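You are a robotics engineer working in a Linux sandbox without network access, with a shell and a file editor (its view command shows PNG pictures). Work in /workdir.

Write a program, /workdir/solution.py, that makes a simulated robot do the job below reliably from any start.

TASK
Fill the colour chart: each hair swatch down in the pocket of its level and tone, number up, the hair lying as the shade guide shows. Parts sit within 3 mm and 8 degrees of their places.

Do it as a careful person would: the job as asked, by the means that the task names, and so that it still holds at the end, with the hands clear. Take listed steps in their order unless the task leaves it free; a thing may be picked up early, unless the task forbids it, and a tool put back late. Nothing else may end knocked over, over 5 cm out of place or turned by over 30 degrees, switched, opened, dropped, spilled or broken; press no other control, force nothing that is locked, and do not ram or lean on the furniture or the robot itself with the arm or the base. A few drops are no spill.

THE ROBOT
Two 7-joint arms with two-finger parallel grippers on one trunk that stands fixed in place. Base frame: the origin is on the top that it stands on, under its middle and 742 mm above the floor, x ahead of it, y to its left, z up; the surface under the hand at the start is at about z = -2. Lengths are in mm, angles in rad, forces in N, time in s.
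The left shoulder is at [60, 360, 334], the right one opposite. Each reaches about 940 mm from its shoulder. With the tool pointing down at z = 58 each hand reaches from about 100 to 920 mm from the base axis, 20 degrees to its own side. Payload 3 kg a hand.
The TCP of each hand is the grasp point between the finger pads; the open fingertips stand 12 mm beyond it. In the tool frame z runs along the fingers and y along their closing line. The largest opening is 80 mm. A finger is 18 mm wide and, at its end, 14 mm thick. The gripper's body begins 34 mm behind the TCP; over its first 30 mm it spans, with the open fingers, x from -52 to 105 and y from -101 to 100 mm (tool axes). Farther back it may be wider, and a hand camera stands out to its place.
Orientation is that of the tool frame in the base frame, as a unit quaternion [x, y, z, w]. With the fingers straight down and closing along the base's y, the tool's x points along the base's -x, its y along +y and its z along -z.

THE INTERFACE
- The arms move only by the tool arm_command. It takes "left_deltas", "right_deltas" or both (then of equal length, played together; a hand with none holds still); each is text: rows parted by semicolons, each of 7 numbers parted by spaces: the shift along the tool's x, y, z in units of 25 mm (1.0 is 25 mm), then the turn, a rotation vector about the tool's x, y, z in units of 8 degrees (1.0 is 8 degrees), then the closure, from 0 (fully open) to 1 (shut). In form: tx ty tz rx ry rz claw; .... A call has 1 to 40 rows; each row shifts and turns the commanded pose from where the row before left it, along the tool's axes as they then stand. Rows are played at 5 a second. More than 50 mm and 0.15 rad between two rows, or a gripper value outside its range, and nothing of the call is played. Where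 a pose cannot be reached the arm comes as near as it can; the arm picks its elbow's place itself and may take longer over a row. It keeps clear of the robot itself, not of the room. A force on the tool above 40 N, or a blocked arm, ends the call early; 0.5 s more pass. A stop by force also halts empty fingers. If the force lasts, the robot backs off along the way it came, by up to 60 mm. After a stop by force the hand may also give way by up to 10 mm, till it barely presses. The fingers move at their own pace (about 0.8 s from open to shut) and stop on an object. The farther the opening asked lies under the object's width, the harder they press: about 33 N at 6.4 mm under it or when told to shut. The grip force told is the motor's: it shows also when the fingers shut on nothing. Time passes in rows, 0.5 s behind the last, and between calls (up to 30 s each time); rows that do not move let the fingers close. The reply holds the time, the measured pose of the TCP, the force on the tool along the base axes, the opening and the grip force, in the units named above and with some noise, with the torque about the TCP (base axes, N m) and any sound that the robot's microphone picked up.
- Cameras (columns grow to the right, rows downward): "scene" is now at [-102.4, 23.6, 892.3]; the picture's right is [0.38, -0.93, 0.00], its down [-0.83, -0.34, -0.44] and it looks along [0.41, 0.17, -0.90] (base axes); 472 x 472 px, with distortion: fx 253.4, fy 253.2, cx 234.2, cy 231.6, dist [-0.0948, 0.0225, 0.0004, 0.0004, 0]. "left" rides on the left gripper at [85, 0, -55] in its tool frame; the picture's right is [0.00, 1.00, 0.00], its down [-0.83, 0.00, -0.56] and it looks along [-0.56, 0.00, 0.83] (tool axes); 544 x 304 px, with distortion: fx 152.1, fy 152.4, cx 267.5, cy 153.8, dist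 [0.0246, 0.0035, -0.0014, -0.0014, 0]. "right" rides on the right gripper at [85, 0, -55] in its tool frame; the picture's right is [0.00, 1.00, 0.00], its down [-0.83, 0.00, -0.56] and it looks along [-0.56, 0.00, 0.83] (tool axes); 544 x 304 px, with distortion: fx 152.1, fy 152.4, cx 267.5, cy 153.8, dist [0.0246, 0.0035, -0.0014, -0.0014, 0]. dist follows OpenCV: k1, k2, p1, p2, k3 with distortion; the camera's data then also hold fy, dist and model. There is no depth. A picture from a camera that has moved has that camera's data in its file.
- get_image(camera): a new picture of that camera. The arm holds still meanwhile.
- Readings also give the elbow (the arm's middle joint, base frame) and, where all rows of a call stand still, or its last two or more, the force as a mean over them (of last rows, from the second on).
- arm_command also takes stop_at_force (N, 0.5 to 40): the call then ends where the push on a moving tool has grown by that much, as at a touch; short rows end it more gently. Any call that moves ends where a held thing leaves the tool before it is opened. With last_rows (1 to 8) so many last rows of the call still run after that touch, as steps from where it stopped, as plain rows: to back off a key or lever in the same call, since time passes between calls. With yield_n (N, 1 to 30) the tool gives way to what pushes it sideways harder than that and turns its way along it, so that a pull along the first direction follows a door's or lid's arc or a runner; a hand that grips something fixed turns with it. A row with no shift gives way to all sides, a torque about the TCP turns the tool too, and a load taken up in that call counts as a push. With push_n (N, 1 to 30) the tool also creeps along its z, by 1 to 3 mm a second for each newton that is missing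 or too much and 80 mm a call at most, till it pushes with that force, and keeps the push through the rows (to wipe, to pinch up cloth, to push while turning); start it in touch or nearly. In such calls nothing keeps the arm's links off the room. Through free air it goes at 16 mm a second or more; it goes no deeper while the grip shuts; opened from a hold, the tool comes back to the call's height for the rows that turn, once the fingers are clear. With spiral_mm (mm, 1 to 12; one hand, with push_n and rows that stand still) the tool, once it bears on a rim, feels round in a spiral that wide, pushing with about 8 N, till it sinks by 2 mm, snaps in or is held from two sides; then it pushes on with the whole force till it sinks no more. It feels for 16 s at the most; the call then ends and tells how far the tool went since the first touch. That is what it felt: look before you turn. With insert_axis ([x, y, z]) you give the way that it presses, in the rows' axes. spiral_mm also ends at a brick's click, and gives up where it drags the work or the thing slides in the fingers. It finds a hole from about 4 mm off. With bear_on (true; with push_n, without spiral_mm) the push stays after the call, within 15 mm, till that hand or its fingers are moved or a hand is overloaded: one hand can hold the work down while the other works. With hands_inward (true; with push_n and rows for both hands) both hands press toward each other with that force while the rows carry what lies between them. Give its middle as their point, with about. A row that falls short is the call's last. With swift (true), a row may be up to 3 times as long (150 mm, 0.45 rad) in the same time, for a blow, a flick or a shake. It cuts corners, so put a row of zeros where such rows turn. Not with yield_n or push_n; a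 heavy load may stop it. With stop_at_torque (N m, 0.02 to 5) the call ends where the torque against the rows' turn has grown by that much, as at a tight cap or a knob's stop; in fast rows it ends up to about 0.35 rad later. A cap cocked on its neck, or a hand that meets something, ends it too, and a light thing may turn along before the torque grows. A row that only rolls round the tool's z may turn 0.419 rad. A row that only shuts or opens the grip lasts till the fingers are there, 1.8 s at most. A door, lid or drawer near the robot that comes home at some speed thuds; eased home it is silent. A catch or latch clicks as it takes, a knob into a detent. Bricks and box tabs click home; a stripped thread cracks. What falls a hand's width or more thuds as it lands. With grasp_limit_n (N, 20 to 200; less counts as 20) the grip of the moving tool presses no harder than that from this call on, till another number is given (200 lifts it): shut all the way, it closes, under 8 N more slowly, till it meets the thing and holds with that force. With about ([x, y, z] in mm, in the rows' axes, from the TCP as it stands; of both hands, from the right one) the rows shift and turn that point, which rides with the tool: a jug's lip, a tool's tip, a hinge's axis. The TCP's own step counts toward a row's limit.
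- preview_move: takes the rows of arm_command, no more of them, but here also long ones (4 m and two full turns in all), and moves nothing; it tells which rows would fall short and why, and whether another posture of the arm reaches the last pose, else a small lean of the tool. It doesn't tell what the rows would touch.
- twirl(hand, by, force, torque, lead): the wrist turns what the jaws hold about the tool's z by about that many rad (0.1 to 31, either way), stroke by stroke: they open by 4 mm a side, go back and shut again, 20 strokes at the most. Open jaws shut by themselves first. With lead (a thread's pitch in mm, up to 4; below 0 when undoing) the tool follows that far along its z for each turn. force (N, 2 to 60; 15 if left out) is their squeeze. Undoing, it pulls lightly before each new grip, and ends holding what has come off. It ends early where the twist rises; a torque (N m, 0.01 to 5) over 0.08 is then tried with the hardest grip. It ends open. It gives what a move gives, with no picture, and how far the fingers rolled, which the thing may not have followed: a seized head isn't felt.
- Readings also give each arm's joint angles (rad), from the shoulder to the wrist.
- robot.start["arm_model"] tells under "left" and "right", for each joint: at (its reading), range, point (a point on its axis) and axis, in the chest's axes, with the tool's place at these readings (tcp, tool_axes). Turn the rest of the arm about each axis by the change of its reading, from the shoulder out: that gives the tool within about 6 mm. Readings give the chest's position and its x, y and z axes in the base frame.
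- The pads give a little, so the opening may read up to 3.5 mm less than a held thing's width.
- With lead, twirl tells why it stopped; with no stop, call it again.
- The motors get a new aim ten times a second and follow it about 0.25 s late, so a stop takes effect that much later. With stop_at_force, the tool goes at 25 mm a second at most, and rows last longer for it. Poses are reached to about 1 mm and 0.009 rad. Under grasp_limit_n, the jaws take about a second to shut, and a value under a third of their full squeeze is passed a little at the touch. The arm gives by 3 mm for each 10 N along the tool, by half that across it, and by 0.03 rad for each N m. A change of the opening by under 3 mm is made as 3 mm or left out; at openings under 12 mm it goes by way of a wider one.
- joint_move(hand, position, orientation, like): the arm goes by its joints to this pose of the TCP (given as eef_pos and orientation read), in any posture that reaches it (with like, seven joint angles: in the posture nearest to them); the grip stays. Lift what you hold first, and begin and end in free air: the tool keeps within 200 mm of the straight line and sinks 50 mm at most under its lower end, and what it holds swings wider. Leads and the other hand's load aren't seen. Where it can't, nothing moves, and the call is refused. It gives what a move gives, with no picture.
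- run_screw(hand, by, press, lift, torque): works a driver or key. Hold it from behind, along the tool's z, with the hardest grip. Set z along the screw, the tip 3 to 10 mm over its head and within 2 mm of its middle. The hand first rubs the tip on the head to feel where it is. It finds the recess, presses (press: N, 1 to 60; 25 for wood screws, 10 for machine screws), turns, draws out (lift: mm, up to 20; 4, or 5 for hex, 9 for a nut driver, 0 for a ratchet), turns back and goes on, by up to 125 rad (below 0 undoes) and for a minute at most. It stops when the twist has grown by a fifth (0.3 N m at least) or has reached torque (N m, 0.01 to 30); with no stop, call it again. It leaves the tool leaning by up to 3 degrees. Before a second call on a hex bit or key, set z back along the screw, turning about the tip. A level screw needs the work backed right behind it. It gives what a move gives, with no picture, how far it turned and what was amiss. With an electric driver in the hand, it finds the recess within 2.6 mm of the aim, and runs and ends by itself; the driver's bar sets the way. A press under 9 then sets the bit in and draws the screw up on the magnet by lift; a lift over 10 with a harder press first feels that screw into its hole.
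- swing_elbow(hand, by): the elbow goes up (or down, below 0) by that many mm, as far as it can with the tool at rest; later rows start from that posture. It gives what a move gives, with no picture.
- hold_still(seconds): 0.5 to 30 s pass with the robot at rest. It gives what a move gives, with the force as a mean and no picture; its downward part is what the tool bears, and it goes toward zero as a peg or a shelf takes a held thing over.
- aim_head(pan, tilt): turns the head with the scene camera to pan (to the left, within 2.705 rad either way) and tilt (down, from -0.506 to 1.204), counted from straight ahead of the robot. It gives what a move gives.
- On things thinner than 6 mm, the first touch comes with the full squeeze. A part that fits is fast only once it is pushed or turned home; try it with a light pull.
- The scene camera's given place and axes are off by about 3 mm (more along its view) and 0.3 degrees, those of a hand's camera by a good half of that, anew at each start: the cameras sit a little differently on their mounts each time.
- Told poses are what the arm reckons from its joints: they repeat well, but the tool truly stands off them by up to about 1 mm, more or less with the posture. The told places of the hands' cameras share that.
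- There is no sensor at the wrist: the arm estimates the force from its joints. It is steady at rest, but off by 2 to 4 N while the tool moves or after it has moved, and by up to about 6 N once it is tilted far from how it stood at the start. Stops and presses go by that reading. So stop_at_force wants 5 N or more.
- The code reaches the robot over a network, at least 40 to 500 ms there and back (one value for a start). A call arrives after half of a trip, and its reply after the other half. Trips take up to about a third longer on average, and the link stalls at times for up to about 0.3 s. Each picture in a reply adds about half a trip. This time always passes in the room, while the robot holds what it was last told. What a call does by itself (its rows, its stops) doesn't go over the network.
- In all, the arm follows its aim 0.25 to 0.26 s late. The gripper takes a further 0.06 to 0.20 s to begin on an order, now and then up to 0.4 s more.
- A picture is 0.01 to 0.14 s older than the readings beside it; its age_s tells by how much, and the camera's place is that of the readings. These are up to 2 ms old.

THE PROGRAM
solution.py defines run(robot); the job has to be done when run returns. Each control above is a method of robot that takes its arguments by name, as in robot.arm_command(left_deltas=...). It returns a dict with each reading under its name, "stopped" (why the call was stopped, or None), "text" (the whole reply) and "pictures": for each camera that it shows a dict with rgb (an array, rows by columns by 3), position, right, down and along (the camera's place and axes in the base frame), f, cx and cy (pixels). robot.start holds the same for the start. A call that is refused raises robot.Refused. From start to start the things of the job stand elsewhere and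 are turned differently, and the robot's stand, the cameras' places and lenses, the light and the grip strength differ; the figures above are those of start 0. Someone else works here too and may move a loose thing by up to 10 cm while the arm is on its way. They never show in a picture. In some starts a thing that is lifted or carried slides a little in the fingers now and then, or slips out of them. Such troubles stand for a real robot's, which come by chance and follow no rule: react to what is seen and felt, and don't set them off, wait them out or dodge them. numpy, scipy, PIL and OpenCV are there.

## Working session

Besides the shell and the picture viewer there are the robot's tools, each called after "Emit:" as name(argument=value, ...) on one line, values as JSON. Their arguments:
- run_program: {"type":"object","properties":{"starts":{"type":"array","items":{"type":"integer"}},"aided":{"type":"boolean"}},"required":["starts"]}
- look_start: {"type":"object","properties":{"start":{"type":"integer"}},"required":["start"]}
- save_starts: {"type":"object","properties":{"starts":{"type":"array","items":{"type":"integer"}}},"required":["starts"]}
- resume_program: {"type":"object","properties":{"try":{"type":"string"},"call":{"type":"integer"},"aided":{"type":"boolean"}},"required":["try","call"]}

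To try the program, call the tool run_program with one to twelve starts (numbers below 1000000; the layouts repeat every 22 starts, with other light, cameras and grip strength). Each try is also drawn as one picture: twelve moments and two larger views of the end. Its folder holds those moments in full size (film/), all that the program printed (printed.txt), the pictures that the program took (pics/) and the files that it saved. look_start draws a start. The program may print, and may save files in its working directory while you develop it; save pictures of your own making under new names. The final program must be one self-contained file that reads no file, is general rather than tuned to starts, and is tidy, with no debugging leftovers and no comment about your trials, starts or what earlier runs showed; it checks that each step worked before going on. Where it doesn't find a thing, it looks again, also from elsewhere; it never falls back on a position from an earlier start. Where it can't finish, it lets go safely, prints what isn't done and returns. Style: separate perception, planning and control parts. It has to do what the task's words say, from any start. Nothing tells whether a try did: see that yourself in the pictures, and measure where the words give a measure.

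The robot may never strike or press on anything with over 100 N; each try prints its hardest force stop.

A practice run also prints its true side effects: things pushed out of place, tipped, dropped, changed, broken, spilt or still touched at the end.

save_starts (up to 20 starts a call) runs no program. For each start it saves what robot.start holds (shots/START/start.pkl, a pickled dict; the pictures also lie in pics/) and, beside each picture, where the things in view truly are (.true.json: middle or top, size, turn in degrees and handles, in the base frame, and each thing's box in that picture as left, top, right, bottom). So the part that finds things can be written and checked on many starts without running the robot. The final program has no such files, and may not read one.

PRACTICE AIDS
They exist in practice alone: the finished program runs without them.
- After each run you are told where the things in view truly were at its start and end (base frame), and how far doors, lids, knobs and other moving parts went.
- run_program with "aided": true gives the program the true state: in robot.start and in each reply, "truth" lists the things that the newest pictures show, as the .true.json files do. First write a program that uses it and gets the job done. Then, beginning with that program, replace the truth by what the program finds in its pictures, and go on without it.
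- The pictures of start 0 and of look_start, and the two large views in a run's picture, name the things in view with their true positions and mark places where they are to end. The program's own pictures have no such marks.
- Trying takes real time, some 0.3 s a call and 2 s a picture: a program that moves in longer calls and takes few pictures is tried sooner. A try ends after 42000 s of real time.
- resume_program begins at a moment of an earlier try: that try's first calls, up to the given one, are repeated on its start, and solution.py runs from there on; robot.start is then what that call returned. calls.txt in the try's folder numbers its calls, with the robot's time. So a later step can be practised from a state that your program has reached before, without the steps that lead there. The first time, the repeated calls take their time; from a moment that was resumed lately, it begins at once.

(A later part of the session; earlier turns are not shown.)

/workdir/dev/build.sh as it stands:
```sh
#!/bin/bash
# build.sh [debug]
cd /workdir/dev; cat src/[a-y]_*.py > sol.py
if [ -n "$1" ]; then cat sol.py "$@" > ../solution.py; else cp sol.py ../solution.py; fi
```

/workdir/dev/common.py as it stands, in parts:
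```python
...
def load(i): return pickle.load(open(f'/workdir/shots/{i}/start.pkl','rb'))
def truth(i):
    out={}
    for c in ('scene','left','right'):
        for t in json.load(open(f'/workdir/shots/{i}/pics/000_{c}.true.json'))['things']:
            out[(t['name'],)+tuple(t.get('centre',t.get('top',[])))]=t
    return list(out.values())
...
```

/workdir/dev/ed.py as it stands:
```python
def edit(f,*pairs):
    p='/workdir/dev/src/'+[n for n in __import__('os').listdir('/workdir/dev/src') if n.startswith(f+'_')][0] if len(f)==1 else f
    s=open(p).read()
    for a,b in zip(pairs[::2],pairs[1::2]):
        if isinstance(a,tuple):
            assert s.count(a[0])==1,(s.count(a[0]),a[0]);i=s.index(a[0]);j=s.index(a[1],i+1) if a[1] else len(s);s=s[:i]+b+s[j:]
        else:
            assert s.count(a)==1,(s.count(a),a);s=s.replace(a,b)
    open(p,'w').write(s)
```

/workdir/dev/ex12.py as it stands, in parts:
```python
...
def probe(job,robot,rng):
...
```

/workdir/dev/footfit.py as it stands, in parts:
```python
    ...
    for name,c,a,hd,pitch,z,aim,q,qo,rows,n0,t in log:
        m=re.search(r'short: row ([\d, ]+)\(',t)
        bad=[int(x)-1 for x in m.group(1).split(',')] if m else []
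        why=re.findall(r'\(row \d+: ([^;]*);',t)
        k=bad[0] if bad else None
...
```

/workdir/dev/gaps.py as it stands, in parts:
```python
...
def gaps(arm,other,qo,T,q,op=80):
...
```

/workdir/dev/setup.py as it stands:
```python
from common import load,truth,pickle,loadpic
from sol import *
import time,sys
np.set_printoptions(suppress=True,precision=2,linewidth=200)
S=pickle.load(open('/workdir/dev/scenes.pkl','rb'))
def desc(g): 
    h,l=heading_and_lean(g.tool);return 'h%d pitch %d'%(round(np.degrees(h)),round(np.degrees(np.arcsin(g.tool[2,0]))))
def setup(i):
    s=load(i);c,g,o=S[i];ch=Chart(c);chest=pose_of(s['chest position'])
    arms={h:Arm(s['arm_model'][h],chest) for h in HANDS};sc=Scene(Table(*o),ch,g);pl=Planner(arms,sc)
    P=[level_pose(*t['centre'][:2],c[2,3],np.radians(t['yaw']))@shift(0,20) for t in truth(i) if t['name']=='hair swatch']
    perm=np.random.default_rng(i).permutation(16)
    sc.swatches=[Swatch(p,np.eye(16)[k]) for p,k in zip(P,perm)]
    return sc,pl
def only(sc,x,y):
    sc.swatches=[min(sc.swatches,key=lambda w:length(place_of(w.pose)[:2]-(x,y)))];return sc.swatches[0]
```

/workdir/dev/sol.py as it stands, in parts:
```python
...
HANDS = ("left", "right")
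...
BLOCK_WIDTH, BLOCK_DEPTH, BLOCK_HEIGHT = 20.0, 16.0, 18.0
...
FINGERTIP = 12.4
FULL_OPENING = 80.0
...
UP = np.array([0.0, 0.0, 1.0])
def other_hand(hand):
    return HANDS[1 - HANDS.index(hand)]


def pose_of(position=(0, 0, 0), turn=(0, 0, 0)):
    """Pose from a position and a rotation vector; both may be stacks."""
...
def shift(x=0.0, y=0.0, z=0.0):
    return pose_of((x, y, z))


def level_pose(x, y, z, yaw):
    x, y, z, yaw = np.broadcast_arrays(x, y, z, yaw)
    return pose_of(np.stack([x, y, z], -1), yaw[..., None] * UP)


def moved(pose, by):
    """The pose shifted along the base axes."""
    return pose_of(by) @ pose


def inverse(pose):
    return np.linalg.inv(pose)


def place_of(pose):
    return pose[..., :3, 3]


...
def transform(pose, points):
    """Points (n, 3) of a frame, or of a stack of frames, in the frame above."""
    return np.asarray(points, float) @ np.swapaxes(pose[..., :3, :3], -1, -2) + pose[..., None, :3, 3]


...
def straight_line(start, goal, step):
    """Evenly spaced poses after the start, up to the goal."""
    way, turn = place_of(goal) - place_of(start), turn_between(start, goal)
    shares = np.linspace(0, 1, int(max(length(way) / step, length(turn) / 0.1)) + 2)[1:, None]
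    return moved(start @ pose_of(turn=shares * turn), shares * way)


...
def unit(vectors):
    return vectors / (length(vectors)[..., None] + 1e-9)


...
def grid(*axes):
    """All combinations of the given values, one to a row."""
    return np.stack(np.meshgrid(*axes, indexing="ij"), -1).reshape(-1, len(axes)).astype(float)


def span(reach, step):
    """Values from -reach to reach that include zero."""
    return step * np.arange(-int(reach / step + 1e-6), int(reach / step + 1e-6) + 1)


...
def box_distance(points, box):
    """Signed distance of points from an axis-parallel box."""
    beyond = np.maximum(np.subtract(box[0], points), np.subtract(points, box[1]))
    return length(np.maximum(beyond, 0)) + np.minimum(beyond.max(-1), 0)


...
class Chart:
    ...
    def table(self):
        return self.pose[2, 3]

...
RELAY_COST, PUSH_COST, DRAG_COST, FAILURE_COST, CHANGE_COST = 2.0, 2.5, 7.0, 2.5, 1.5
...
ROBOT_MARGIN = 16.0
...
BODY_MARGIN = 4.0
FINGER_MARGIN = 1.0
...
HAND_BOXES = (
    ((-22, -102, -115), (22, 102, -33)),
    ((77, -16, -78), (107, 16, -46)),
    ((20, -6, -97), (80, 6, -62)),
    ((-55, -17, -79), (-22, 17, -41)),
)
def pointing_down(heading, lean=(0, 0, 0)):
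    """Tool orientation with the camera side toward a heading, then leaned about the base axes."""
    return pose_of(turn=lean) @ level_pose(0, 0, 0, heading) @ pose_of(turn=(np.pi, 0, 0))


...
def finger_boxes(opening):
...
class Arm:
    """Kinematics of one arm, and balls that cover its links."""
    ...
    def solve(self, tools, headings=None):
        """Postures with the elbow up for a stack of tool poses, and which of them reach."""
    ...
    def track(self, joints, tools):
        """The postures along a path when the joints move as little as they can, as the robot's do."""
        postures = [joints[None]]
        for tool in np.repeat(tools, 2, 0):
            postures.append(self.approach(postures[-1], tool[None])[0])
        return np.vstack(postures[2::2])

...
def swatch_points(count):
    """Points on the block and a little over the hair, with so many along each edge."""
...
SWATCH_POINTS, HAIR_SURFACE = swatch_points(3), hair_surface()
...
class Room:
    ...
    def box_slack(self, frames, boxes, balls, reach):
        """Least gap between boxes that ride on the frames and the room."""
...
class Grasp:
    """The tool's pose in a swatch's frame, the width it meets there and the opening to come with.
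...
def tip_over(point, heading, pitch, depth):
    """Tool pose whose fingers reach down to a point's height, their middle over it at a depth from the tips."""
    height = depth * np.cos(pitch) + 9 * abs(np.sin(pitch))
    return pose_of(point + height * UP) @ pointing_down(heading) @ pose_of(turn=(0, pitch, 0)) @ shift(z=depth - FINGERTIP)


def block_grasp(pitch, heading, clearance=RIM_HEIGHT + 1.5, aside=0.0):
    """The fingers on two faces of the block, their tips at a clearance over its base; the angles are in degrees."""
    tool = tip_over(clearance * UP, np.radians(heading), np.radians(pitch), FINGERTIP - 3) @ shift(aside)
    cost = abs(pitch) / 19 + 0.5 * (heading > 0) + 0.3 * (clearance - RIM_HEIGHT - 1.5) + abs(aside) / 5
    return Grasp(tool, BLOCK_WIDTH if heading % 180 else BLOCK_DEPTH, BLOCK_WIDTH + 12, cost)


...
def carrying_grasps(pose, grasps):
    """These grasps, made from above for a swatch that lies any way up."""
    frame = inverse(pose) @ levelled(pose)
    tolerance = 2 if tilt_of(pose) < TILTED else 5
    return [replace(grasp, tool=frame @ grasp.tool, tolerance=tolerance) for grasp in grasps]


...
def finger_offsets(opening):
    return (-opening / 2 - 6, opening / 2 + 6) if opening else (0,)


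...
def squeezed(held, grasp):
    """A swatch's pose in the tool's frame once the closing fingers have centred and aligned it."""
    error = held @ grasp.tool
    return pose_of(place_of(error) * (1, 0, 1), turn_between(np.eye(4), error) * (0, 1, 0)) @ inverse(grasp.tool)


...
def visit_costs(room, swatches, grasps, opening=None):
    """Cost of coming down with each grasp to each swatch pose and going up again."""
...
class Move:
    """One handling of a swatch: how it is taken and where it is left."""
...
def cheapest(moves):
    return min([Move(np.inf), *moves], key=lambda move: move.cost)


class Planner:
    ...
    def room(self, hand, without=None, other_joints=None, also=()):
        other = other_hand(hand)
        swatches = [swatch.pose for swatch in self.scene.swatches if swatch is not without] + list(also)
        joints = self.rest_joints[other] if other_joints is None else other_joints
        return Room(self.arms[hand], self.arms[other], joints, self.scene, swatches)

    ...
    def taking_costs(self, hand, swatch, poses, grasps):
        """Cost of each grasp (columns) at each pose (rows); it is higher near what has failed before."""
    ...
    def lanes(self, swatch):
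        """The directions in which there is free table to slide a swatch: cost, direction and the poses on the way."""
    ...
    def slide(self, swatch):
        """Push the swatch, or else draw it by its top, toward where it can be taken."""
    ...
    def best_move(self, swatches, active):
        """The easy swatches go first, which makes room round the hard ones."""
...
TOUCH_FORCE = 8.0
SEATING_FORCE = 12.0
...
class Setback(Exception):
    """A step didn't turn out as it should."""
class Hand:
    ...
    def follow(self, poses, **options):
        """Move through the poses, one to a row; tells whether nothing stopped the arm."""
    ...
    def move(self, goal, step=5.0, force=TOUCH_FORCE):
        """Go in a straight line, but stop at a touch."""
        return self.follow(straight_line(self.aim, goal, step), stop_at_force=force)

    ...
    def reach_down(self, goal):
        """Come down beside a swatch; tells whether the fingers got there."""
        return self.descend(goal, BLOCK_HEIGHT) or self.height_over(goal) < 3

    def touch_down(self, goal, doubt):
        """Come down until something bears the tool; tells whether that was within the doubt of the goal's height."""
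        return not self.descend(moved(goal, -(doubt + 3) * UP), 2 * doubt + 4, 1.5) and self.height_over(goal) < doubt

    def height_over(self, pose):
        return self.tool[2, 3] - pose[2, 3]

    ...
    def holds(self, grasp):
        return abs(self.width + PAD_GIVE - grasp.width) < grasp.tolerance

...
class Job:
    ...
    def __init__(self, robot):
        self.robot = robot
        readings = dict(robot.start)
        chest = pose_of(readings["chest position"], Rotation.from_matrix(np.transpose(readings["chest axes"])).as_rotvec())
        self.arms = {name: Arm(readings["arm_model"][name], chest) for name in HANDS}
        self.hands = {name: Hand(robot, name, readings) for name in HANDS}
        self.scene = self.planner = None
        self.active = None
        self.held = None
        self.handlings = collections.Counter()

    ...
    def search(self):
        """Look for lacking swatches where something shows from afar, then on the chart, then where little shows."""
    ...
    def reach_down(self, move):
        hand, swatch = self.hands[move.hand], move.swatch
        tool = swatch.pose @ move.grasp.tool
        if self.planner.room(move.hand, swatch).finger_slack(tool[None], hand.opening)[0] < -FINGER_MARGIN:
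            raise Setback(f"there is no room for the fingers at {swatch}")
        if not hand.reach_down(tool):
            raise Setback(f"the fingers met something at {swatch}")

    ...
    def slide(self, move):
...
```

```bash
cd /workdir/dev; grep -h '^R ' /workdir/runs/019_start{3,4}/printed.txt | cut -c3- | sort -k1,1 -k7,7 -k2,2 -s | awk '{print}' | (grep hair; ) | sort -k6,6 -k2,2 -s; grep -h '^R ' /workdir/runs/019_start{3,4}/printed.txt | cut -c3- | grep -v hair | sort; grep -h -B4 'passed its\|blocked' /workdir/runs/019_start{3,4}/printed.txt | grep -v read | cut -c1-200
```

```text
hair y-19 p44 h-114 op80 d-11 mode0 dz-4.5 dz-4.7 F10 went 65 aside 11 turn 2
hair y-25 p-33 h104 op0 d-145 mode0 dz-1.6 dz-2.2 F2 went 58 aside -3 turn 1
hair y-19 p30 h2 op80 d-147 mode1 dz2.4 dz2.1 F7 went 61 aside -0 turn 0
hair y-31 p0 h102 op0 d-16 mode0 dz3.1 dz0.6 F-1 went 5 aside 2 turn -3
hair y-25 p30 h12 op80 d-167 mode1 dz-3.9 dz-4.7 F7 went 60 aside 1 turn -6
hair y-25 p-33 h2 op80 d-175 mode0 dz2.2 dz1.7 F7 went 58 aside -0 turn -0
hair y-25 p-33 h-25 op80 d-22 mode0 dz1.7 dz0.2 F0 went 7 aside -1 turn 1
hair y-25 p52 h95 op0 d-3 mode1 dz-0.3 dz-0.4 F7 went 59 aside 0 turn 0
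hair y-31 p44 h5 op80 d-33 mode1 dz1.5 dz0.9 F8 went 59 aside -2 turn 0
hair y-25 p-20 h106 op80 d-42 mode1 dz-0.3 dz-2.2 F2 went 3 aside -1 turn 2
hair y-25 p30 h-40 op0 d-58 mode0 dz0.6 dz-1.4 F0 went 2 aside -1 turn -0
hair y-19 p30 h-171 op80 d-68 mode0 dz0.9 dz0.9 F3 went 61 aside 1 turn 0
hair y-31 p52 h3 op80 d-85 mode1 dz-7.8 dz-9.8 F4 went 14 aside 3 turn 3
hair y-25 p-33 h137 op80 d-96 mode1 dz-8.1 dz-11.7 F2 went -23 aside -1 turn -2
hair y-25 p-33 h-22 op80 d-97 mode0 dz1.3 dz-1.0 F-0 went -1 aside 0 turn -1
hair y-25 p44 h136 op80 d0 mode0 dz0.6 dz-2.0 F-1 went 4 aside 0 turn -3
hair y-19 p-20 h65 op80 d11 mode1 dz-0.0 dz-0.7 F8 went 60 aside 1 turn -1
hair y-19 p-20 h127 op80 d110 mode0 dz0.1 dz-0.4 F5 went 62 aside 2 turn 9
hair y-31 p-33 h-125 op0 d113 mode1 dz-0.1 dz-0.3 F6 went 60 aside -1 turn 0
hair y-31 p52 h117 op0 d119 mode1 dz-0.7 dz-0.8 F9 went 60 aside 1 turn -0
hair y-31 p44 h-138 op80 d120  the arm was stopped on its way
hair y-31 p44 h120 op80 d134 mode0 dz-1.8 dz-2.3 F9 went 61 aside 3 turn 7
hair y-31 p52 h-87 op0 d136 mode0 dz-8.8 dz-9.0 F3 went 42 aside -16 turn -5
hair y-31 p-20 h67 op80 d144 mode0 dz-0.1 dz-0.8 F10 went 58 aside -1 turn 0
hair y-25 p44 h-48 op80 d15 mode0 dz0.1 dz-1.1 F-1 went 4 aside -0 turn -0
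hair y-25 p30 h177 op80 d155 mode1 dz1.7 dz0.6 F7 went 57 aside -1 turn -6
hair y-19 p-33 h14 op80 d164 mode1 dz2.5 dz2.0 F7 went 60 aside 0 turn -0
hair y-25 p52 h16 op80 d170 mode1 dz1.6 dz0.7 F11 went 57 aside -2 turn -1
hair y-31 p-33 h-73 op0 d18 mode0 dz-0.2 dz-0.7 F4 went 52 aside 1 turn 4
hair y-31 p30 h127 op80 d23 mode0 dz-1.0 dz-4.3 F1 went 6 aside 2 turn 5
hair y-31 p44 h-130 op0 d3 mode1 dz0.7 dz0.6 F6 went 60 aside -1 turn 0
hair y-19 p52 h-175 op80 d48 mode0 dz0.4 dz-0.3 F11 went 60 aside -1 turn -0
hair y-19 p52 h154 op80 d67 mode1 dz1.0 dz-0.1 F9 went 55 aside 3 turn 2
hair y-31 p-20 h178 op0 d68 mode0 dz3.8 dz2.9 F3 went 59 aside 1 turn -1
hair y-25 p44 h-130 op80 d7 mode0 dz1.2 dz1.2 F-0 went 60 aside -0 turn -0
hair y-31 p-20 h-31 op80 d75  swatch 8.3 isn't where it was thought to be
hair y-19 p0 h8 op80 d83 mode1 dz2.0 dz1.6 F8 went 58 aside 1 turn -0
hair y-31 p0 h-64 op0 d86 mode1 dz3.7 dz3.5 F4 went 60 aside 0 turn 0
hair y-25 p-20 h83 op80 d94 mode1 dz-3.8 dz-3.8 F9 went 56 aside -1 turn 0
hair y-31 p-33 h-11 op80 d95 mode1 dz0.9 dz0.5 F12 went 59 aside 1 turn 1
push y0 p-29 h-231 op80 d-141  went 46 aside 8 turn 48
push y0 p-29 h-30 op80 d59  went 34 aside -6 turn 45
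push y0 p-29 h-60 op80 d-105  went 39 aside -8 turn 25
push y0 p-29 h-75 op80 d-120  went 30 aside -11 turn 14
push y0 p-29 h207 op0 d92  went 39 aside -6 turn -15
push y0 p46 h-164 op80 d-74  went 59 aside 6 turn 15
push y0 p46 h-60 op0 d-105  went 53 aside 14 turn 19
push y0 p46 h136 op80 d21  went 47 aside -1 turn 1
push y0 p46 h165 op0 d30  went 49 aside 1 turn 6
push y0 p46 h205 op80 d160  went 54 aside 6 turn 3
push y0 p46 h223 op80 d178  went 9 aside 0 turn -2
push y0 p46 h8 op80 d-56  went 52 aside -13 turn 8
relay y0 p32 h-110 op38 d-122  the fingers missed swatch 8.6
relay y0 p32 h-70 op38 d15  the fingers missed swatch 10.1
relay y0 p32 h-70 op38 d52  the fingers missed swatch 6.1
relay y0 p32 h0 op38 d171  went 60 aside -0 turn 1
relay y0 p32 h180 op38 d-80  went 60 aside -2 turn -0
relay y0 p32 h180 op38 d146  went 61 aside 0 turn 0
relay y0 p44 h-110 op38 d64  the fingers missed swatch 4.4
relay y0 p44 h-70 op38 d-154  went 55 aside 3 turn 22
relay y0 p44 h-70 op38 d-63  the fingers missed swatch 10.1
relay y0 p44 h-70 op38 d106  the fingers missed swatch 6.1
relay y0 p44 h0 op38 d-8  swatch 10.4 isn't as it was thought to be
relay y0 p44 h0 op38 d-81  went 60 aside 1 turn -0
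tug y-14 p-15 h70 op36 d25 w19.6 F1 w19.6 went 58 aside -2 turn -18
tug y-14 p0 h110 op36 d108 w19.5 F1 w19.5 went 59 aside -1 turn 19
tug y-14 p0 h70 op36 d-143 w19.5 F1 w19.5 went 59 aside -2 turn -19
tug y-14 p30 h90 op36 d-32  swatch 10.1 isn't as it was thought to be
tug y-14 p44 h90 op36 d170 w19.2 F0 w18.9 went 61 aside 2 turn 0
tug y-20 p-15 h110 op36 d26 w18.1 F2 w17.8 went 58 aside 1 turn 21
tug y-20 p0 h70 op36 d-70 w18.9 F1 w17.1 went 63 aside 1 turn -21
tug y-20 p0 h70 op36 d-85 w18.2 F0 w18.2 went 59 aside 1 turn -20
tug y-20 p30 h-110 op36 d34 w19.2 F2 w19.2 went 61 aside -2 turn -20
tug y-20 p30 h-90 op36 d-108 w19.3 F1 w19.3 went 61 aside -1 turn -0
tug y-20 p30 h110 op36 d-68 w18.9 F0 w18.9 went 63 aside -1 turn 21
tug y-20 p30 h90 op36 d-101 w18.2 F-1 w18.2 went 60 aside -1 turn 0
tug y-20 p44 h90 op36 d-8 w18.2 F-0 w18.2 went 60 aside -0 turn 1
tug y-26 p-15 h110 op36 d-17 w17.2 F6 w5.8 LOST
tug y-26 p-15 h70 op36 d28 w18.9 F2 w16.1 went -3 aside -1 turn -4
tug y-26 p-29 h-90 op36 d18 w20.1 F1 w20.1 went 60 aside -0 turn 2
tug y-26 p-29 h90 op36 d15 w18.9 F0 w18.5 went 60 aside 1 turn 2
tug y-26 p0 h-70 op36 d-154 w19.6 F1 w19.6 went 61 aside 2 turn 17
tug y-26 p30 h-90 op36 d-129 w18.2 F0 w17.8 went 60 aside -1 turn 1
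tug y-26 p30 h90 op36 d-36 w19.6 F-1 w19.6 went 60 aside -0 turn -1
tug y-26 p30 h90 op36 d-59 w19.6 F1 w19.3 went 61 aside -1 turn 0
tug y-26 p30 h90 op36 d-78 w19.8 F1 w19.6 went 60 aside 0 turn -1
tug y-26 p30 h90 op36 d78 w19.9 F1 w19.9 went 60 aside 1 turn 0
tug y-26 p44 h-90 op36 d100 w18.0 F1 w17.8 went 59 aside 1 turn -0
tug y-26 p44 h90 op36 d-1 w19.9 F2 w19.9 went 60 aside 0 turn 1
tug y-26 p44 h90 op36 d-142 w19.2 F-2 w18.9 went 62 aside 1 turn 0
 631.0 #333 HAIR 4.4 right cost 0.0 [316.2 177.5  -6. ] 155.5 h107 p-20 op80 turn0 [292.6 232.7  -6. ] 155.5
 642.2    STOP #340 stopped in row 16 (right hand): the force on the tool changed by as much as was asked; the commanded pose now lies on the row's li [372.4, 198.8, 19.8] [0.9, 0.7, 0.2] 80.0
--
R relay y0 p32 h180 op38 d146  went 61 aside 0 turn 0
1139.4 #587 HAIR 4.1 left cost 0.0 [ 268.4 -293.4   -6.3] -73.3 h138 p-33 op80 turn0 [ 209.3 -303.8   -6.3] -73.3
--
 637.4 #409 look [ 281. -233.   -6.] 0 
--
R tug y-20 p30 h90 op36 d-101 w18.2 F-1 w18.2 went 60 aside -1 turn 0
1241.0 #800 HAIR 4.6 right cost 0.0 [ 312.1 -252.7   -5.7] 100.7 h-139 p44 op80 turn0 [ 266.8 -292.    -5.7] 100.7
1241.0    posture right [ 340.3 -394.3   52.9] -0.258 -> -0.169 -0.11 
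1242.8    posture right [ 340.3 -394.3   52.9] -0.169 -> 0.03 0.04 
1247.7    STOP #805 stopped in row 1 (right hand): the arm was blocked (arm near the robot's body); the commanded pose is now the measured one [368.6, -297.8, 56.1] [-0.4, 0.6, -0.3] 80.1
```

```bash
cd /workdir/dev; export OMP_NUM_THREADS=1; cat > footfit2.py <<'EOF'
from gaps import *
import re
log,s=pickle.load(open('../runs/019_start16/probe.pkl','rb'))
arms={h:Arm(s['arm_model'][h],pose_of(s['chest position'])) for h in HANDS};out=collections.defaultdict(list)
for name,c,a,hd,pitch,z,aim,q,qo,rows,n0,t in log:
    m=re.search(r'short: row ([\d, ]+)\(',t)
    bad=[int(x)-1 for x in m.group(1).split(',')] if m else []
    why=re.findall(r'\(row \d+: ([^;]*);',t);k=bad[0] if bad else -1
    J=arms[name].track(q,np.repeat(rows,2,0))[1::2]
    g=gaps(arms[name],arms[other_hand(name)],qo,rows[k],J[k]).split()
    w='never' if k<0 else 'early' if k<=1 else why[0]
    out[w,g[0].split('-')[0]].append('(%s%d h%d p%d z%d %s)'%(name[0],np.degrees(a),hd,pitch,z,' '.join(re.sub(r'-o?foot\d*','',x) for x in g[:2])))
for k in sorted(out): print(k,len(out[k]),' '.join(out[k][:26 if 'body' in k[0] else 4]))
EOF
python3 footfit2.py
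```

```text
('early', 'ball14') 5 (r5 h3 p-25 z50 ball14:16 ball12-oarm0:27) (l0 h-20 p-32 z15 ball14:30 body-fore5:40) (l0 h-18 p-25 z15 ball14:10 ball12-oarm2:29) (l0 h-13 p-30 z15 ball14:34 body-fore5:36)
('early', 'body') 17 (r5 h162 p44 z15 body-fore5:42 cam:70) (r5 h165 p46 z50 body-fore5:29 cam:73) (r5 h169 p52 z15 body-fore5:52 cam:79) (r5 h169 p44 z50 body-fore5:27 cam:65)
('joint 4 at its end (1 is at the shoulder)', 'cam') 1 (l-45 h201 p45 z50 cam:-5 brk:24)
('never', 'ball14') 7 (r5 h-5 p-24 z50 ball14-oarm0:-25 ball14:-14) (r5 h-24 p-30 z50 ball14-oarm0:-18 box:-7) (r5 h-21 p-29 z50 ball14-oarm0:-19 box:-7) (r-40 h-2 p-27 z50 ball14-oarm0:-28 box:-8)
('never', 'cam') 11 (r-40 h179 p47 z50 cam:-8 fing:9) (l35 h172 p51 z50 cam:-7 fing:-5) (l35 h180 p49 z50 cam:-8 fing:3) (l0 h158 p53 z50 cam:-8 fing:6)
('never', 'fing') 7 (r-40 h197 p49 z50 fing:-9 cam:-6) (r-40 h-19 p-32 z50 fing:-9 body:0) (l35 h154 p46 z50 fing:-10 cam:-3) (l35 h199 p53 z50 fing:-10 cam:0)
('the arm would meet the other arm', 'ball14') 2 (r-40 h-11 p-28 z15 ball14-oarm0:4 ball14:7) (r-40 h-9 p-29 z50 ball14-oarm0:-7 ball14:16)
("the arm would meet the robot's body", 'ball14') 16 (r5 h1 p-30 z15 ball14:12 box:16) (r5 h-1 p-31 z5 ball14:15 box:16) (r5 h-8 p-30 z5 ball14:13 box:16) (r5 h-29 p-31 z5 ball14:14 box:17) (r5 h-17 p-24 z15 ball14:1 ball14-oarm0:9) (r5 h-13 p-27 z5 ball14:7 box:16) (r-40 h-8 p-31 z5 ball14-oarm0:16 box:18) (r-40 h6 p-24 z50 ball14-oarm0:-9 ball14:13) (r-40 h-4 p-24 z5 ball14:8 ball14-oarm0:12) (r-40 h9 p-25 z50 ball14-oarm0:5 box:17) (r-40 h16 p-24 z15 ball14-oarm0:9 ball14:11) (r-40 h9 p-27 z15 ball14-oarm0:16 box:18) (l0 h5 p-24 z15 ball14:7 ball14-oarm2:10) (l0 h10 p-33 z50 ball14:10 fing:19) (l0 h18 p-28 z15 ball14:12 ball14-oarm2:13) (l0 h20 p-28 z15 ball14-oarm2:11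 ball14:11)
("the arm would meet the robot's body", 'body') 2 (r-40 h24 p-24 z5 body:15 fing:16) (r-40 h29 p-26 z5 body:15 fing:19)
("the arm would meet the robot's body", 'box') 6 (r-40 h31 p-30 z5 box:15 ball14:18) (r-40 h-10 p-27 z50 box:18 fing:36) (r-40 h-23 p-32 z5 box:19 fing:34) (r-40 h-22 p-32 z5 box:19 fing:33) (r-40 h-28 p-33 z50 box:18 fing:29) (l0 h27 p-32 z5 box:17 ball14:18)
("the arm would meet the robot's body", 'cam') 58 (r5 h156 p47 z15 cam:11 fing:39) (r-40 h182 p45 z5 cam:12 fing:32) (r-40 h184 p47 z5 cam:12 fing:26) (r-40 h190 p47 z15 cam:13 fing:23) (r-40 h178 p47 z5 cam:10 fing:26) (r-40 h181 p49 z15 cam:12 fing:29) (r-40 h158 p50 z15 cam:13 fing:37) (r-40 h164 p48 z5 cam:13 fing:39) (r-40 h156 p52 z5 cam:12 fing:32) (r-40 h157 p48 z50 cam:-7 fing:21) (r-40 h168 p47 z50 cam:-1 fing:23) (r-40 h210 p53 z50 cam:5 fing:19) (r-40 h191 p47 z5 cam:12 fing:36) (r-40 h196 p45 z5 cam:11 body-fore5:41) (r-40 h188 p47 z50 cam:12 fing:23) (l35 h191 p49 z5 cam:2 fing:23) (l35 h175 p47 z15 cam:1 fing:15) (l35 h180 p45 z15 cam:2 fing:25) (l35 h175 p53 z5 cam:7 fing:16) (l35 h165 p45 z15 cam:5 brk:36) (l35 h152 p53 z5 cam:10 fing:25) (l35 h154 p52 z15 cam:9 fing:28) (l35 h159 p53 z15 cam:8 fing:26) (l35 h192 p53 z5 cam:4 fing:16) (l35 h201 p47 z5 cam:1 brk:32) (l35 h188 p46 z5 cam:7 fing:18)
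("the arm would meet the robot's body", 'fing') 12 (r-40 h151 p51 z50 fing:21 cam:33) (r-40 h208 p50 z50 fing:22 cam:32) (r-40 h-12 p-29 z15 fing:17 box:18) (l35 h154 p45 z15 fing:11 cam:13) (l35 h199 p52 z5 fing:2 cam:9) (l0 h211 p49 z15 fing:15 cam:26) (l-45 h205 p48 z15 fing:19 cam:25) (l-85 h208 p48 z15 fing:16 cam:24) (l-85 h203 p48 z5 fing:5 cam:10) (l-85 h192 p52 z5 fing:7 cam:8) (l0 h210 p45 z5 fing:7 cam:15) (l0 h-9 p-32 z15 fing:14 box:16)
```

```bash
cd /workdir/dev; export OMP_NUM_THREADS=1; cat > t.py <<'EOF'
exec(open('footfit2.py').read().split('for name')[0])
for name,c,a,hd,pitch,z,aim,q,qo,rows,n0,t in log:
    m=re.search(r'short: row ([\d, ]+)\(',t)
    bad=[int(x)-1 for x in m.group(1).split(',')] if m else []
    if bad and bad[0]<=1:
        J=arms[name].track(q,np.repeat(rows,2,0))[1::2]
        print(name,int(np.degrees(a)),int(hd),int(pitch),len(bad),J[0],re.findall(r'\(row \d+: ([^;]*;[^;]*);',t)[0][:80],gaps(arms[name],arms[other_hand(name)],qo,rows[0],J[0]).split()[0])
EOF
python3 t.py; grep -h 'passed its' /workdir/runs/019_start{3,4}/printed.txt | cut -c1-250; grep -h -B8 'passed its' /workdir/runs/019_start4/printed.txt | cut -c1-200; grep -h 'PREVIEW' /workdir/runs/019_start{3,4}/printed.txt /workdir/runs/018_start0/printed.txt| cut -c1-200; grep -h -B6 "isn't as it" /workdir/runs/019_start{3,4}/printed.txt | cut -c1-150
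```

```text
right 5 162 44 24 [1.13 1.67 0.29 0.16 0.43 1.49 1.28] the arm is stretched; short by 29.0 mm and 0.035 rad body-fore5:42
right 5 165 46 1 [1.12 1.65 0.32 0.16 0.43 1.58 1.27] the arm is stretched; short by 23.0 mm and 0.035 rad body-fore5:29
right 5 169 52 39 [1.1  1.67 0.34 0.17 0.45 1.63 1.19] the arm is stretched; short by 44.0 mm and 0.105 rad body-fore5:52
right 5 169 44 39 [1.13 1.64 0.3  0.16 0.4  1.62 1.24] the arm is stretched; short by 26.0 mm and 0.087 rad body-fore5:27
right 5 164 47 39 [1.12 1.67 0.31 0.16 0.44 1.53 1.24] the arm is stretched; short by 39.0 mm and 0.035 rad body-fore5:53
right 5 3 -25 1 [ 1.19  1.24  0.18  0.77  0.21  1.33 -2.09] the arm is stretched; short by 37.0 mm and 0.087 rad ball14-ofoot9:16
right 5 -9 -31 29 [ 1.13  1.25  0.23  0.79  0.31  1.27 -1.95] the arm is stretched; short by 34.0 mm and 0.122 rad body-fore5:37
right 5 -14 -29 18 [ 1.2   1.63  0.2   0.21  0.29  1.42 -1.84] the arm is stretched; short by 22.0 mm and 0.035 rad body-fore5:38
left 0 180 47 39 [1.07 1.4  0.25 0.66 0.47 1.46 1.03] the arm is stretched; short by 68.0 mm and 0.0 rad body-fore5:44
left 0 172 45 39 [1.09 1.38 0.23 0.66 0.43 1.53 0.97] the arm is stretched; short by 64.0 mm and 0.122 rad body-fore5:47
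left 0 182 52 39 [1.04 1.41 0.28 0.66 0.51 1.48 1.03] the arm is stretched; short by 68.0 mm and 0.07 rad body-fore5:48
left 0 173 45 39 [1.09 1.38 0.23 0.66 0.43 1.53 0.98] the arm is stretched; short by 63.0 mm and 0.105 rad body-fore5:47
left 0 181 52 1 [1.03 1.37 0.28 0.66 0.52 1.53 1.06] the arm is stretched; short by 44.0 mm and 0.087 rad body-fore5:38
left 0 -5 -30 39 [ 1.2   1.65  0.24  0.16  0.22  1.58 -2.04] the arm is stretched; short by 33.0 mm and 0.035 rad body-fore5:31
left 0 0 -29 34 [ 1.2   1.66  0.23  0.16  0.23  1.54 -1.97] the arm is stretched; short by 26.0 mm and 0.0 rad body-fore5:25
left 0 -3 -24 33 [ 1.23  1.66  0.2   0.16  0.19  1.53 -1.98] the arm is stretched; short by 20.0 mm and 0.035 rad body-fore5:18
left 0 7 -28 17 [ 1.17  1.43  0.21  0.56  0.28  1.28 -1.9 ] the arm is stretched; short by 9.0 mm and 0.017 rad body-fore5:37
left 0 9 -30 18 [ 1.15  1.46  0.23  0.52  0.3   1.28 -1.88] the arm is stretched; short by 4.0 mm and 0.0 rad body-fore5:36
left 0 -20 -32 39 [ 1.15  1.37  0.29  0.64  0.12  1.52 -2.26] the arm is stretched; short by 69.0 mm and 0.035 rad ball14-ofoot8:30
left 0 -18 -25 39 [ 1.18  1.36  0.25  0.64  0.09  1.42 -2.22] the arm is stretched; short by 68.0 mm and 0.07 rad ball14-ofoot8:10
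left 0 -13 -30 39 [ 1.14  1.38  0.29  0.64  0.14  1.45 -2.17] the arm is stretched; short by 69.0 mm and 0.105 rad ball14-ofoot8:34
left 0 -19 -30 2 [ 1.15  1.33  0.29  0.64  0.12  1.53 -2.23] the arm is stretched; short by 49.0 mm and 0.017 rad ball14-ofoot9:27
 647.5    STOP #341 stopped in row 8 (right hand): the force on the tool passed its limit at 40 N (the readings are from after the stop); the commande [367.9, 208.0, 17.9] [0.5, -0.4, 1.5] 80.0
1153.7    STOP #595 stopped in row 11 (left hand): the force on the tool passed its limit at 70 N (the readings are from after the stop); the commande [263.5, -322.5, 9.6] [2.0, 1.6, 2.0] 79.3
 646.1    STOP #416 stopped in row 14 (left hand): the force on the tool passed its limit at 40 N (the readings are from after the stop); the commande [294.1, -220.1, 12.8] [1.0, -0.5, -1.3] 0.0
 627.4 #400 look [506. 369.   4.] 0 
 629.6    read 10.6(0.99/1.4/2.4) 0.5s
R hair y-31 p-33 h-11 op80 d95 mode1 dz0.9 dz0.5 F12 went 59 aside 1 turn 1
 629.6 #403 PUSH 4.6 left cost 0.0 [ 281.  -233.    -6.3] 142.5 h-152 p-29 op0 turn0 [ 247.  -282.4   -6.3] 142.5
 635.5    read  0.1s
 637.4    read  0.2s
 637.4 #409 look [ 281. -233.   -6.] 0 
 639.9    read 4.6(0.99/1.4/3.1) 0.5s
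 646.1    STOP #416 stopped in row 14 (left hand): the force on the tool passed its limit at 40 N (the readings are from after the stop); the commande [294.1, -220.1, 12.8] [1.0, -0.5, -1.3] 0.0
 703.6    PREVIEW right hand would fall short: row 37 (row 37: the arm would meet the robot's body; short by 12.0 mm and 0.07 rad; another posture of the arm reaches the last pose) ...  37 (row 37: th
 703.6    PREVIEW right hand would fall short: row 37 (row 37: the arm would meet the robot's body; short by 10.0 mm and 0.052 rad; another posture of the arm reaches the last pose) ... 37 (row 37: th
 703.6    PREVIEW right hand would fall short: row 37 (row 37: the arm would meet the robot's body; short by 12.0 mm and 0.07 rad; another posture of the arm reaches the last pose) ...  37 (row 37: th
R tug y-26 p30 h90 op36 d-36 w19.6 F-1 w19.6 went 60 aside -0 turn -1
 552.6 #349 RELAY 10.4 left cost 0.0 [446.6 241.   -5.7] -70.2 h0 p44 op38 turn0 [458.7 182.3  -5.7] -70.2
 552.6 #349 RELAY 10.4 left cost 0.0 [446.6 241.   -5.7] -70.2 h0 p44 op38 turn0 [458.7 182.3  -5.7] -70.2
 558.4    read 10.4(0.99/1.0/0.6) 1.6s
 560.9 #353 look [450. 243.   4.] 0 
 564.0    read 10.4(0.99/1.4/2.5) 4.4(0.99/1.0/1.9) 0.8s
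R relay y0 p44 h0 op38 d-8  swatch 10.4 isn't as it was thought to be
--
1088.5    posture right [ 384.4 -438.1   57.8] -0.702 -> -0.464 -0.43 
1090.8    posture right [ 384.4 -438.1   57.8] -0.464 -> -0.225 -0.16 
1092.0    posture right [ 384.4 -438.1   57.8] -0.225 -> 0.087 0.11 
1097.5    read 4.6(0.99/1.7/4.8) 10.1(0.98/1.6/2.3) 1.7s
1100.1 #711 look [ 352. -320.    8.] 0 
1101.7    read 8.6(0.98/1.4/1.6) 10.1(0.99/1.9/4.5) 1.4s
R tug y-14 p30 h90 op36 d-32  swatch 10.1 isn't as it was thought to be
```

```bash
cd /workdir/dev; export OMP_NUM_THREADS=1; grep -h -A9 'PUSH\|TUG.*p-29' /workdir/runs/019_start{3,4}/printed.txt | grep 'PUSH\|TUG\|HAIR\|STOP\|^R' | awk '/PUSH|TUG.*p-29/{p=1} p{print} /^R/{p=0}' | sed 's/the force on the tool changed by as much as was asked; the commanded pose now lies on the row.s li//' | cut -c1-130 | grep -B1 -A1 STOP; grep -h -B3 PREVIEW /workdir/runs/019_start{3,4}/printed.txt | cut -c1-140 | head -4; cat > t.py <<'EOF'
from gaps import *
sc,pl=setup(4);h='right';arm=pl.arms[h];o='left'
for side in (-46,46):
  g=moved(pointing_down(np.radians(-139)),(0,-31,10))@pose_of(turn=(0,np.radians(44),0))@shift(9,side,-FINGERTIP)
  T=moved(level_pose(312.1,-252.7,-5.7,np.radians(100.7))@g,42*UP);q=arm.solve(T[None])[0][0];print(place_of(T),q,gaps(arm,pl.arms[o],pl.rest_joints[o],T,q))
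EOF
python3 t.py
```

```text
1427.2 #735 PUSH 8.6 right cost 0.0 [ 340.7 -409.1   -6.2] -7.6 h-137 p46 op80 turn0 [ 281.4 -399.6   -6.2] -7.6
1441.2    STOP #740 stopped in row 5 (right hand): n [327.5, -380.5, 9.9] [0.7, 1.0, 4.3] 80.0
R push y0 p46 h223 op80 d178  went 9 aside 0 turn -2
--
 629.6 #403 PUSH 4.6 left cost 0.0 [ 281.  -233.    -6.3] 142.5 h-152 p-29 op0 turn0 [ 247.  -282.4   -6.3] 142.5
 646.1    STOP #416 stopped in row 14 (left hand): the force on the tool passed its limit at 40 N (the readings are from after the
R push y0 p-29 h207 op0 d92  went 39 aside -6 turn -15
[ 369.39 -209.52   61.47] [ 0.75  0.18 -0.08  2.77 -1.59  0.73 -0.28] body-fore6:45 brk-fore5:56 cam-fore5:74 ball11-upper3:78 ball14-foot8:85
[ 312.37 -281.72   61.47] [ 0.6   0.05 -0.02  2.98 -1.79  0.74 -0.13] ball14-foot8:18 ball11-upper3:33 body-foot4:48 body-fore6:52 brk-fore5:55
```

```bash
cd /workdir/dev; export OMP_NUM_THREADS=1; cp -r src src_v3; python3 - <<'EOF'
from ed import edit
edit('c',
"""RELAY_COST, PUSH_COST, DRAG_COST, FAILURE_COST, CHANGE_COST = 2.0, 2.5, 7.0, 2.5, 1.5
RUN_UP, LONGEST_SLIDE = 3.5, 90""",
"""RELAY_COST, FAILURE_COST, CHANGE_COST = 2.0, 2.5, 1.5
SLIDE_COSTS = {"tug": 2.5, "push": 3.5, "drag": 7.0}
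RUN_UP, LONGEST_SLIDE = 3.5, 90""",
"""        self.own_foot = arm.foot + (0, 0, 0, ROBOT_MARGIN)
""","""        self.own_foot = arm.foot + (0, 0, 0, ROBOT_MARGIN)
        self.feet = np.vstack([arm.foot, other_arm.foot]) + (0, 0, 0, ROBOT_MARGIN + BODY_MARGIN)
""",
"""        return self.box_slack(tools, finger_boxes(opening), self.things, 100) - FINGER_MARGIN""",
"""        return self.box_slack(tools, finger_boxes(opening), np.vstack([self.things, self.feet]), 100) - FINGER_MARGIN""",
"""SPARE_GRASPS = [block_grasp(*values) for values in np.vstack([
    grid([0], (-90, 0, 90, 180), (6.5, 11.5, 14.5), (0, -7, 7)), grid((-12, 12, -24, 20), (0, 180), [14.5], [0])])]""",
"""SPARE_GRASPS = [block_grasp(*values) for values in np.vstack([
    grid([0], (-90, 0, 90, 180), (6.5, 11.5, 14.5), (0, -7, 7)),
    grid((-12, 12, -24, 20, 32, 44), (0, 180), [14.5], [0]),
    grid((32, 44), (-90, 90), [6.5], [0]),
])]""",
("""@functools.cache
def pushers(""","""def squeezed("""),
'''@functools.cache
def tuggers():
    """Ways to pinch a swatch by its block or the root of its hair, to draw it over the table."""
    values = grid((0, -8, -15, -22), (0, -15, -26, 20, 32, 44), (-90, 90), (0, -20, 20))
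    return fitting([Grasp(tip_over(np.array([0, y, 2.5]), *np.radians((flank + slant, pitch)), 4), BLOCK_WIDTH, BLOCK_WIDTH + 16,
                          (abs(pitch) + abs(slant) - y) / 30, 5) for y, pitch, flank, slant in values])


@functools.cache
def pushers(direction, opening):
    """Ways to set the shut fingers, or one of the open ones, behind a swatch to push it in a direction of its frame."""
    ahead = np.array([np.cos(direction), np.sin(direction), 0])
    outline = np.vstack([swatch_points(5) * (1, 1, share) for share in (0.3, 1)])
    angles = np.radians(grid((0, -15, -26, 20, 35, 45), (-90, 90), (0, -25, 25)))
    against_hair_tip = ahead[1] > 0.85
    grasps = []
    for side, (pitch, flank, slant) in itertools.product(finger_offsets(opening), () if against_hair_tip else angles):
        tool = tip_over(np.array([0, -10, 3.5]), direction + flank + slant, pitch, 6.4) @ shift(y=side)
        tools = moved(tool, -np.arange(15, 90, 1.5)[:, None] * ahead)
        local = transform(inverse(tools), outline)
        clear = np.min([box_distance(local, box).min(1) for box in finger_boxes(opening)], 0) > RUN_UP
        grasps += [Grasp(tool, 0, opening, 2 * abs(pitch) + abs(slant) + 0.5 * (opening > 0)) for tool in tools[clear][:1]]
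    return grasps


@functools.cache
def draggers(opening):
    """Ways to press a fingertip on the root of a swatch's hair, where it can be drawn along without tipping."""
    angles = np.radians(grid(range(0, 360, 15), (0, -20, -33, 30, 44, 52)))
    block = grid(span(10, 2), span(8, 2), [BLOCK_HEIGHT + 3])
    grasps = []
    for point, side, (heading, pitch) in itertools.product(((0, -19, 13), (0, -24, 12)), finger_offsets(opening), angles):
        tool = moved(pointing_down(heading), point) @ pose_of(turn=(0, pitch, 0)) @ shift(9 * np.sign(pitch), side, -FINGERTIP)
        if gap_to(tool, block, finger_boxes(opening)) > 1 and gap_to(tool, SWATCH_POINTS, HAND_BOXES) > 3:
            grasps.append(Grasp(tool, 0, opening, 2 * abs(pitch) + 0.5 * (opening > 0) - point[1] / 20))
    return grasps


def slide_ways(direction):
    """The kinds of slide, each with grasps of one opening."""
    ways = [("tug", tuggers())] + [("push", pushers(direction, opening)) for opening in (0, FULL_OPENING)]
    return [way for way in ways + [("drag", draggers(opening)) for opening in (0, FULL_OPENING)] if way[1]]


''',
("""def fitting(grasps):""","""def carrying_grasps("""),
'''def gap_to(tool, points, boxes):
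    """Least distance of points from boxes that ride on the tool."""
    return min(box_distance(transform(inverse(tool), points), box).min() for box in boxes)


def fitting(grasps):
    """Those of the grasps that keep the swatch out of the palm and its hair from under the fingers."""
    return [grasp for grasp in grasps
            if gap_to(grasp.tool, SWATCH_POINTS, HAND_BOXES) > 3 and gap_to(grasp.tool, HAIR_SURFACE, finger_boxes(grasp.width)) > 0]


''',
("""    def slide(self, swatch):""","""    def best_move("""),
'''    def slide(self, swatch):
        """Tug, push or drag the swatch toward where it can be taken."""
        best = Move(np.inf)

        @functools.cache
        def best_starts(hand, grasps):
            costs = self.taking_costs(hand, swatch, swatch.pose, grasps)[0]
            return {grasps[i]: costs[i] for i in np.argsort(costs)[:8] if np.isfinite(costs[i])}

        for cost, direction, lane in sorted(self.lanes(swatch), key=lambda lane: lane[0]):
            for (kind, grasps), hand in itertools.product(slide_ways(direction), HANDS):
                starts = cost + SLIDE_COSTS[kind] < best.cost and best_starts(hand, tuple(grasps))
                if starts:
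                    ways = visit_costs(self.room(hand, swatch), lane[::-2], list(starts)).max(0)
                    best = cheapest([best] + [Move(cost + SLIDE_COSTS[kind] + 0.7 * start + 0.3 * way, kind, swatch, hand, grasp, lane[-1])
                                              for (grasp, start), way in zip(starts.items(), ways)])
        return best

''')
edit('c','''    return fitting([Grasp(tip_over(np.array([0, y, 2.5]), *np.radians((flank + slant, pitch)), 4), BLOCK_WIDTH, BLOCK_WIDTH + 16,
                          (abs(pitch) + abs(slant) - y) / 30, 5) for y, pitch, flank, slant in values])
''','''    grasps = []
    for y, pitch, flank, slant in values:
        tool = tip_over(np.array([0, y, 2.5]), *np.radians((flank + slant, pitch)), 4)
        if gap_to(tool, SWATCH_POINTS, HAND_BOXES) > 3:
            grasps.append(Grasp(tool, BLOCK_WIDTH, BLOCK_WIDTH + 16, (abs(pitch) + abs(slant) - y) / 30, 5))
    return grasps
''',
'''    values = grid((0, -8, -15, -22), (0, -15, -26, 20, 32, 44), (-90, 90), (0, -20, 20))
    grasps = []
    for y, pitch, flank, slant in values:''','''    grasps = []
    for y, pitch, flank, slant in grid((0, -8, -15, -22), (0, -15, -26, 20, 32, 44), (-90, 90), (0, -20, 20)):''')
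edit('d',
("""    def push(self, way):""","""    def holds("""),
'''    def tug(self, way):
        """Pinch what lies between the fingers, draw it along the table and let go of it."""
        opening = self.opening
        self.grip(0, LIGHT_GRIP)
        self.move(moved(self.aim, way), 4.0, SEATING_FORCE)
        self.grip(opening)

    def push(self, way):
        """Push what lies before the fingers along the table and draw back from it."""
        ahead = RUN_UP * unit(way)
        self.move(moved(self.aim, way + ahead), 4.0)
        self.move(moved(self.aim, -ahead))

    def drag(self, way):
        """Press lightly on what the fingertip touches and take it along."""
        self.press([self.aim] * 3 + list(straight_line(self.aim, moved(self.aim, way), 4.0)))

    def press(self, poses, **options):
        self.follow(poses, push_n=TOUCH_FORCE, insert_axis=(-self.aim[2, :3]).tolist(), **options)
        self.aim = self.tool

''',
"""            self.follow([self.aim] * 2, push_n=TOUCH_FORCE, spiral_mm=4, insert_axis=(-self.aim[2, :3]).tolist())
            self.aim = self.tool
""","""            self.press([self.aim] * 2, spiral_mm=4)
""",
"DRAG_PRESS = 2.0\n","LIGHT_GRIP, FULL_GRIP = 20, 200\n",
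"def grip(self, opening, limit=200):","def grip(self, opening, limit=FULL_GRIP):")
edit('e',"hand.grip(0, 20 if move.grasp.turn else 200)","hand.grip(0, LIGHT_GRIP if move.grasp.turn else FULL_GRIP)",
"""        if move.kind == "push":
            self.reach_down(move)
            swatch.pose = moved(start, hand.push(way))
        elif hand.touch_down(start @ move.grasp.tool, 5):
            swatch.pose = moved(start, hand.drag(way))
""","""        if move.kind != "drag":
            self.reach_down(move)
        elif not hand.touch_down(start @ move.grasp.tool, 4):
            raise Setback(f"the finger missed {swatch}")
        before = place_of(hand.tool)
        {"tug": hand.tug, "push": hand.push, "drag": hand.drag}[move.kind](way)
        swatch.pose = moved(start, (place_of(hand.tool) - before) * (1, 1, 0))
""",
"""{"insert": self.insert, "relay": self.relay, "push": self.slide, "drag": self.slide}[move.kind](move)""",
"""{"insert": self.insert, "relay": self.relay}.get(move.kind, self.slide)(move)""")
edit('d',"""2 * doubt + 4, 1.5) and self.height_over(goal) < doubt""","""2 * doubt + 4, 1.5) and abs(self.height_over(goal)) < doubt""")
EOF
./build.sh
# complete swatch lists per layout from logs
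cat > hidden.py <<'EOF'
from common import truth,pickle
import glob,numpy as np
H={}
for i in range(22):
    T=[t for t in truth(i) if t['name']=='hair swatch']
    if len(T)<16: print(i,len(T),[d for d in glob.glob('../runs/*_start*') if int(d.split('start')[1])%22==i][-3:])
EOF
python3 hidden.py; sed -n 1,25p common.py
```

```text
3 15 ['../runs/017_start3', '../runs/015_start3', '../runs/019_start3']
11 15 []
12 14 ['../runs/015_start12', '../runs/016_start12', '../runs/017_start12']
14 15 ['../runs/013_start14', '../runs/018_start36']
16 15 ['../runs/015_start16', '../runs/011_start38', '../runs/014_start16']
18 15 ['../runs/015_start18', '../runs/018_start40']
19 15 []
import pickle,json,numpy as np,cv2
def load(i): return pickle.load(open(f'/workdir/shots/{i}/start.pkl','rb'))
def truth(i):
    out={}
    for c in ('scene','left','right'):
        for t in json.load(open(f'/workdir/shots/{i}/pics/000_{c}.true.json'))['things']:
            out[(t['name'],)+tuple(t.get('centre',t.get('top',[])))]=t
    return list(out.values())
def project(p,P):
    P=np.asarray(P,float)-np.asarray(p['position'])
    z=P@np.asarray(p['along']); x=P@np.asarray(p['right'])/z; y=P@np.asarray(p['down'])/z
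    k1,k2,p1,p2,k3=p['dist']; r2=x*x+y*y; g=1+k1*r2+k2*r2*r2+k3*r2**3
    u=(x*g+2*p1*x*y+p2*(r2+2*x*x))*p['f']+p['cx']; v=(y*g+p1*(r2+2*y*y)+2*p2*x*y)*p['fy']+p['cy']
    u=np.where(z>0,u,-1e4)
    return np.stack([u,v],-1)
def topview(p,x0,x1,y0,y1,z,s):
    # picture up = +x, picture left = +y
    X,Y=np.meshgrid(np.arange(x1,x0,-s),np.arange(y1,y0,-s),indexing='ij')
    uv=project(p,np.stack([X,Y,np.full_like(X,z)],-1).astype(float)).astype(np.float32)
    return cv2.remap(p['rgb'],uv[...,0],uv[...,1],cv2.INTER_CUBIC)
def loadpic(path):
    p=json.load(open(path[:-4]+'.json')); p['rgb']=cv2.imread(path)[:,:,::-1].copy()
    for k in ('position','right','down','along','dist'): p[k]=np.array(p[k],float)
    return p
```

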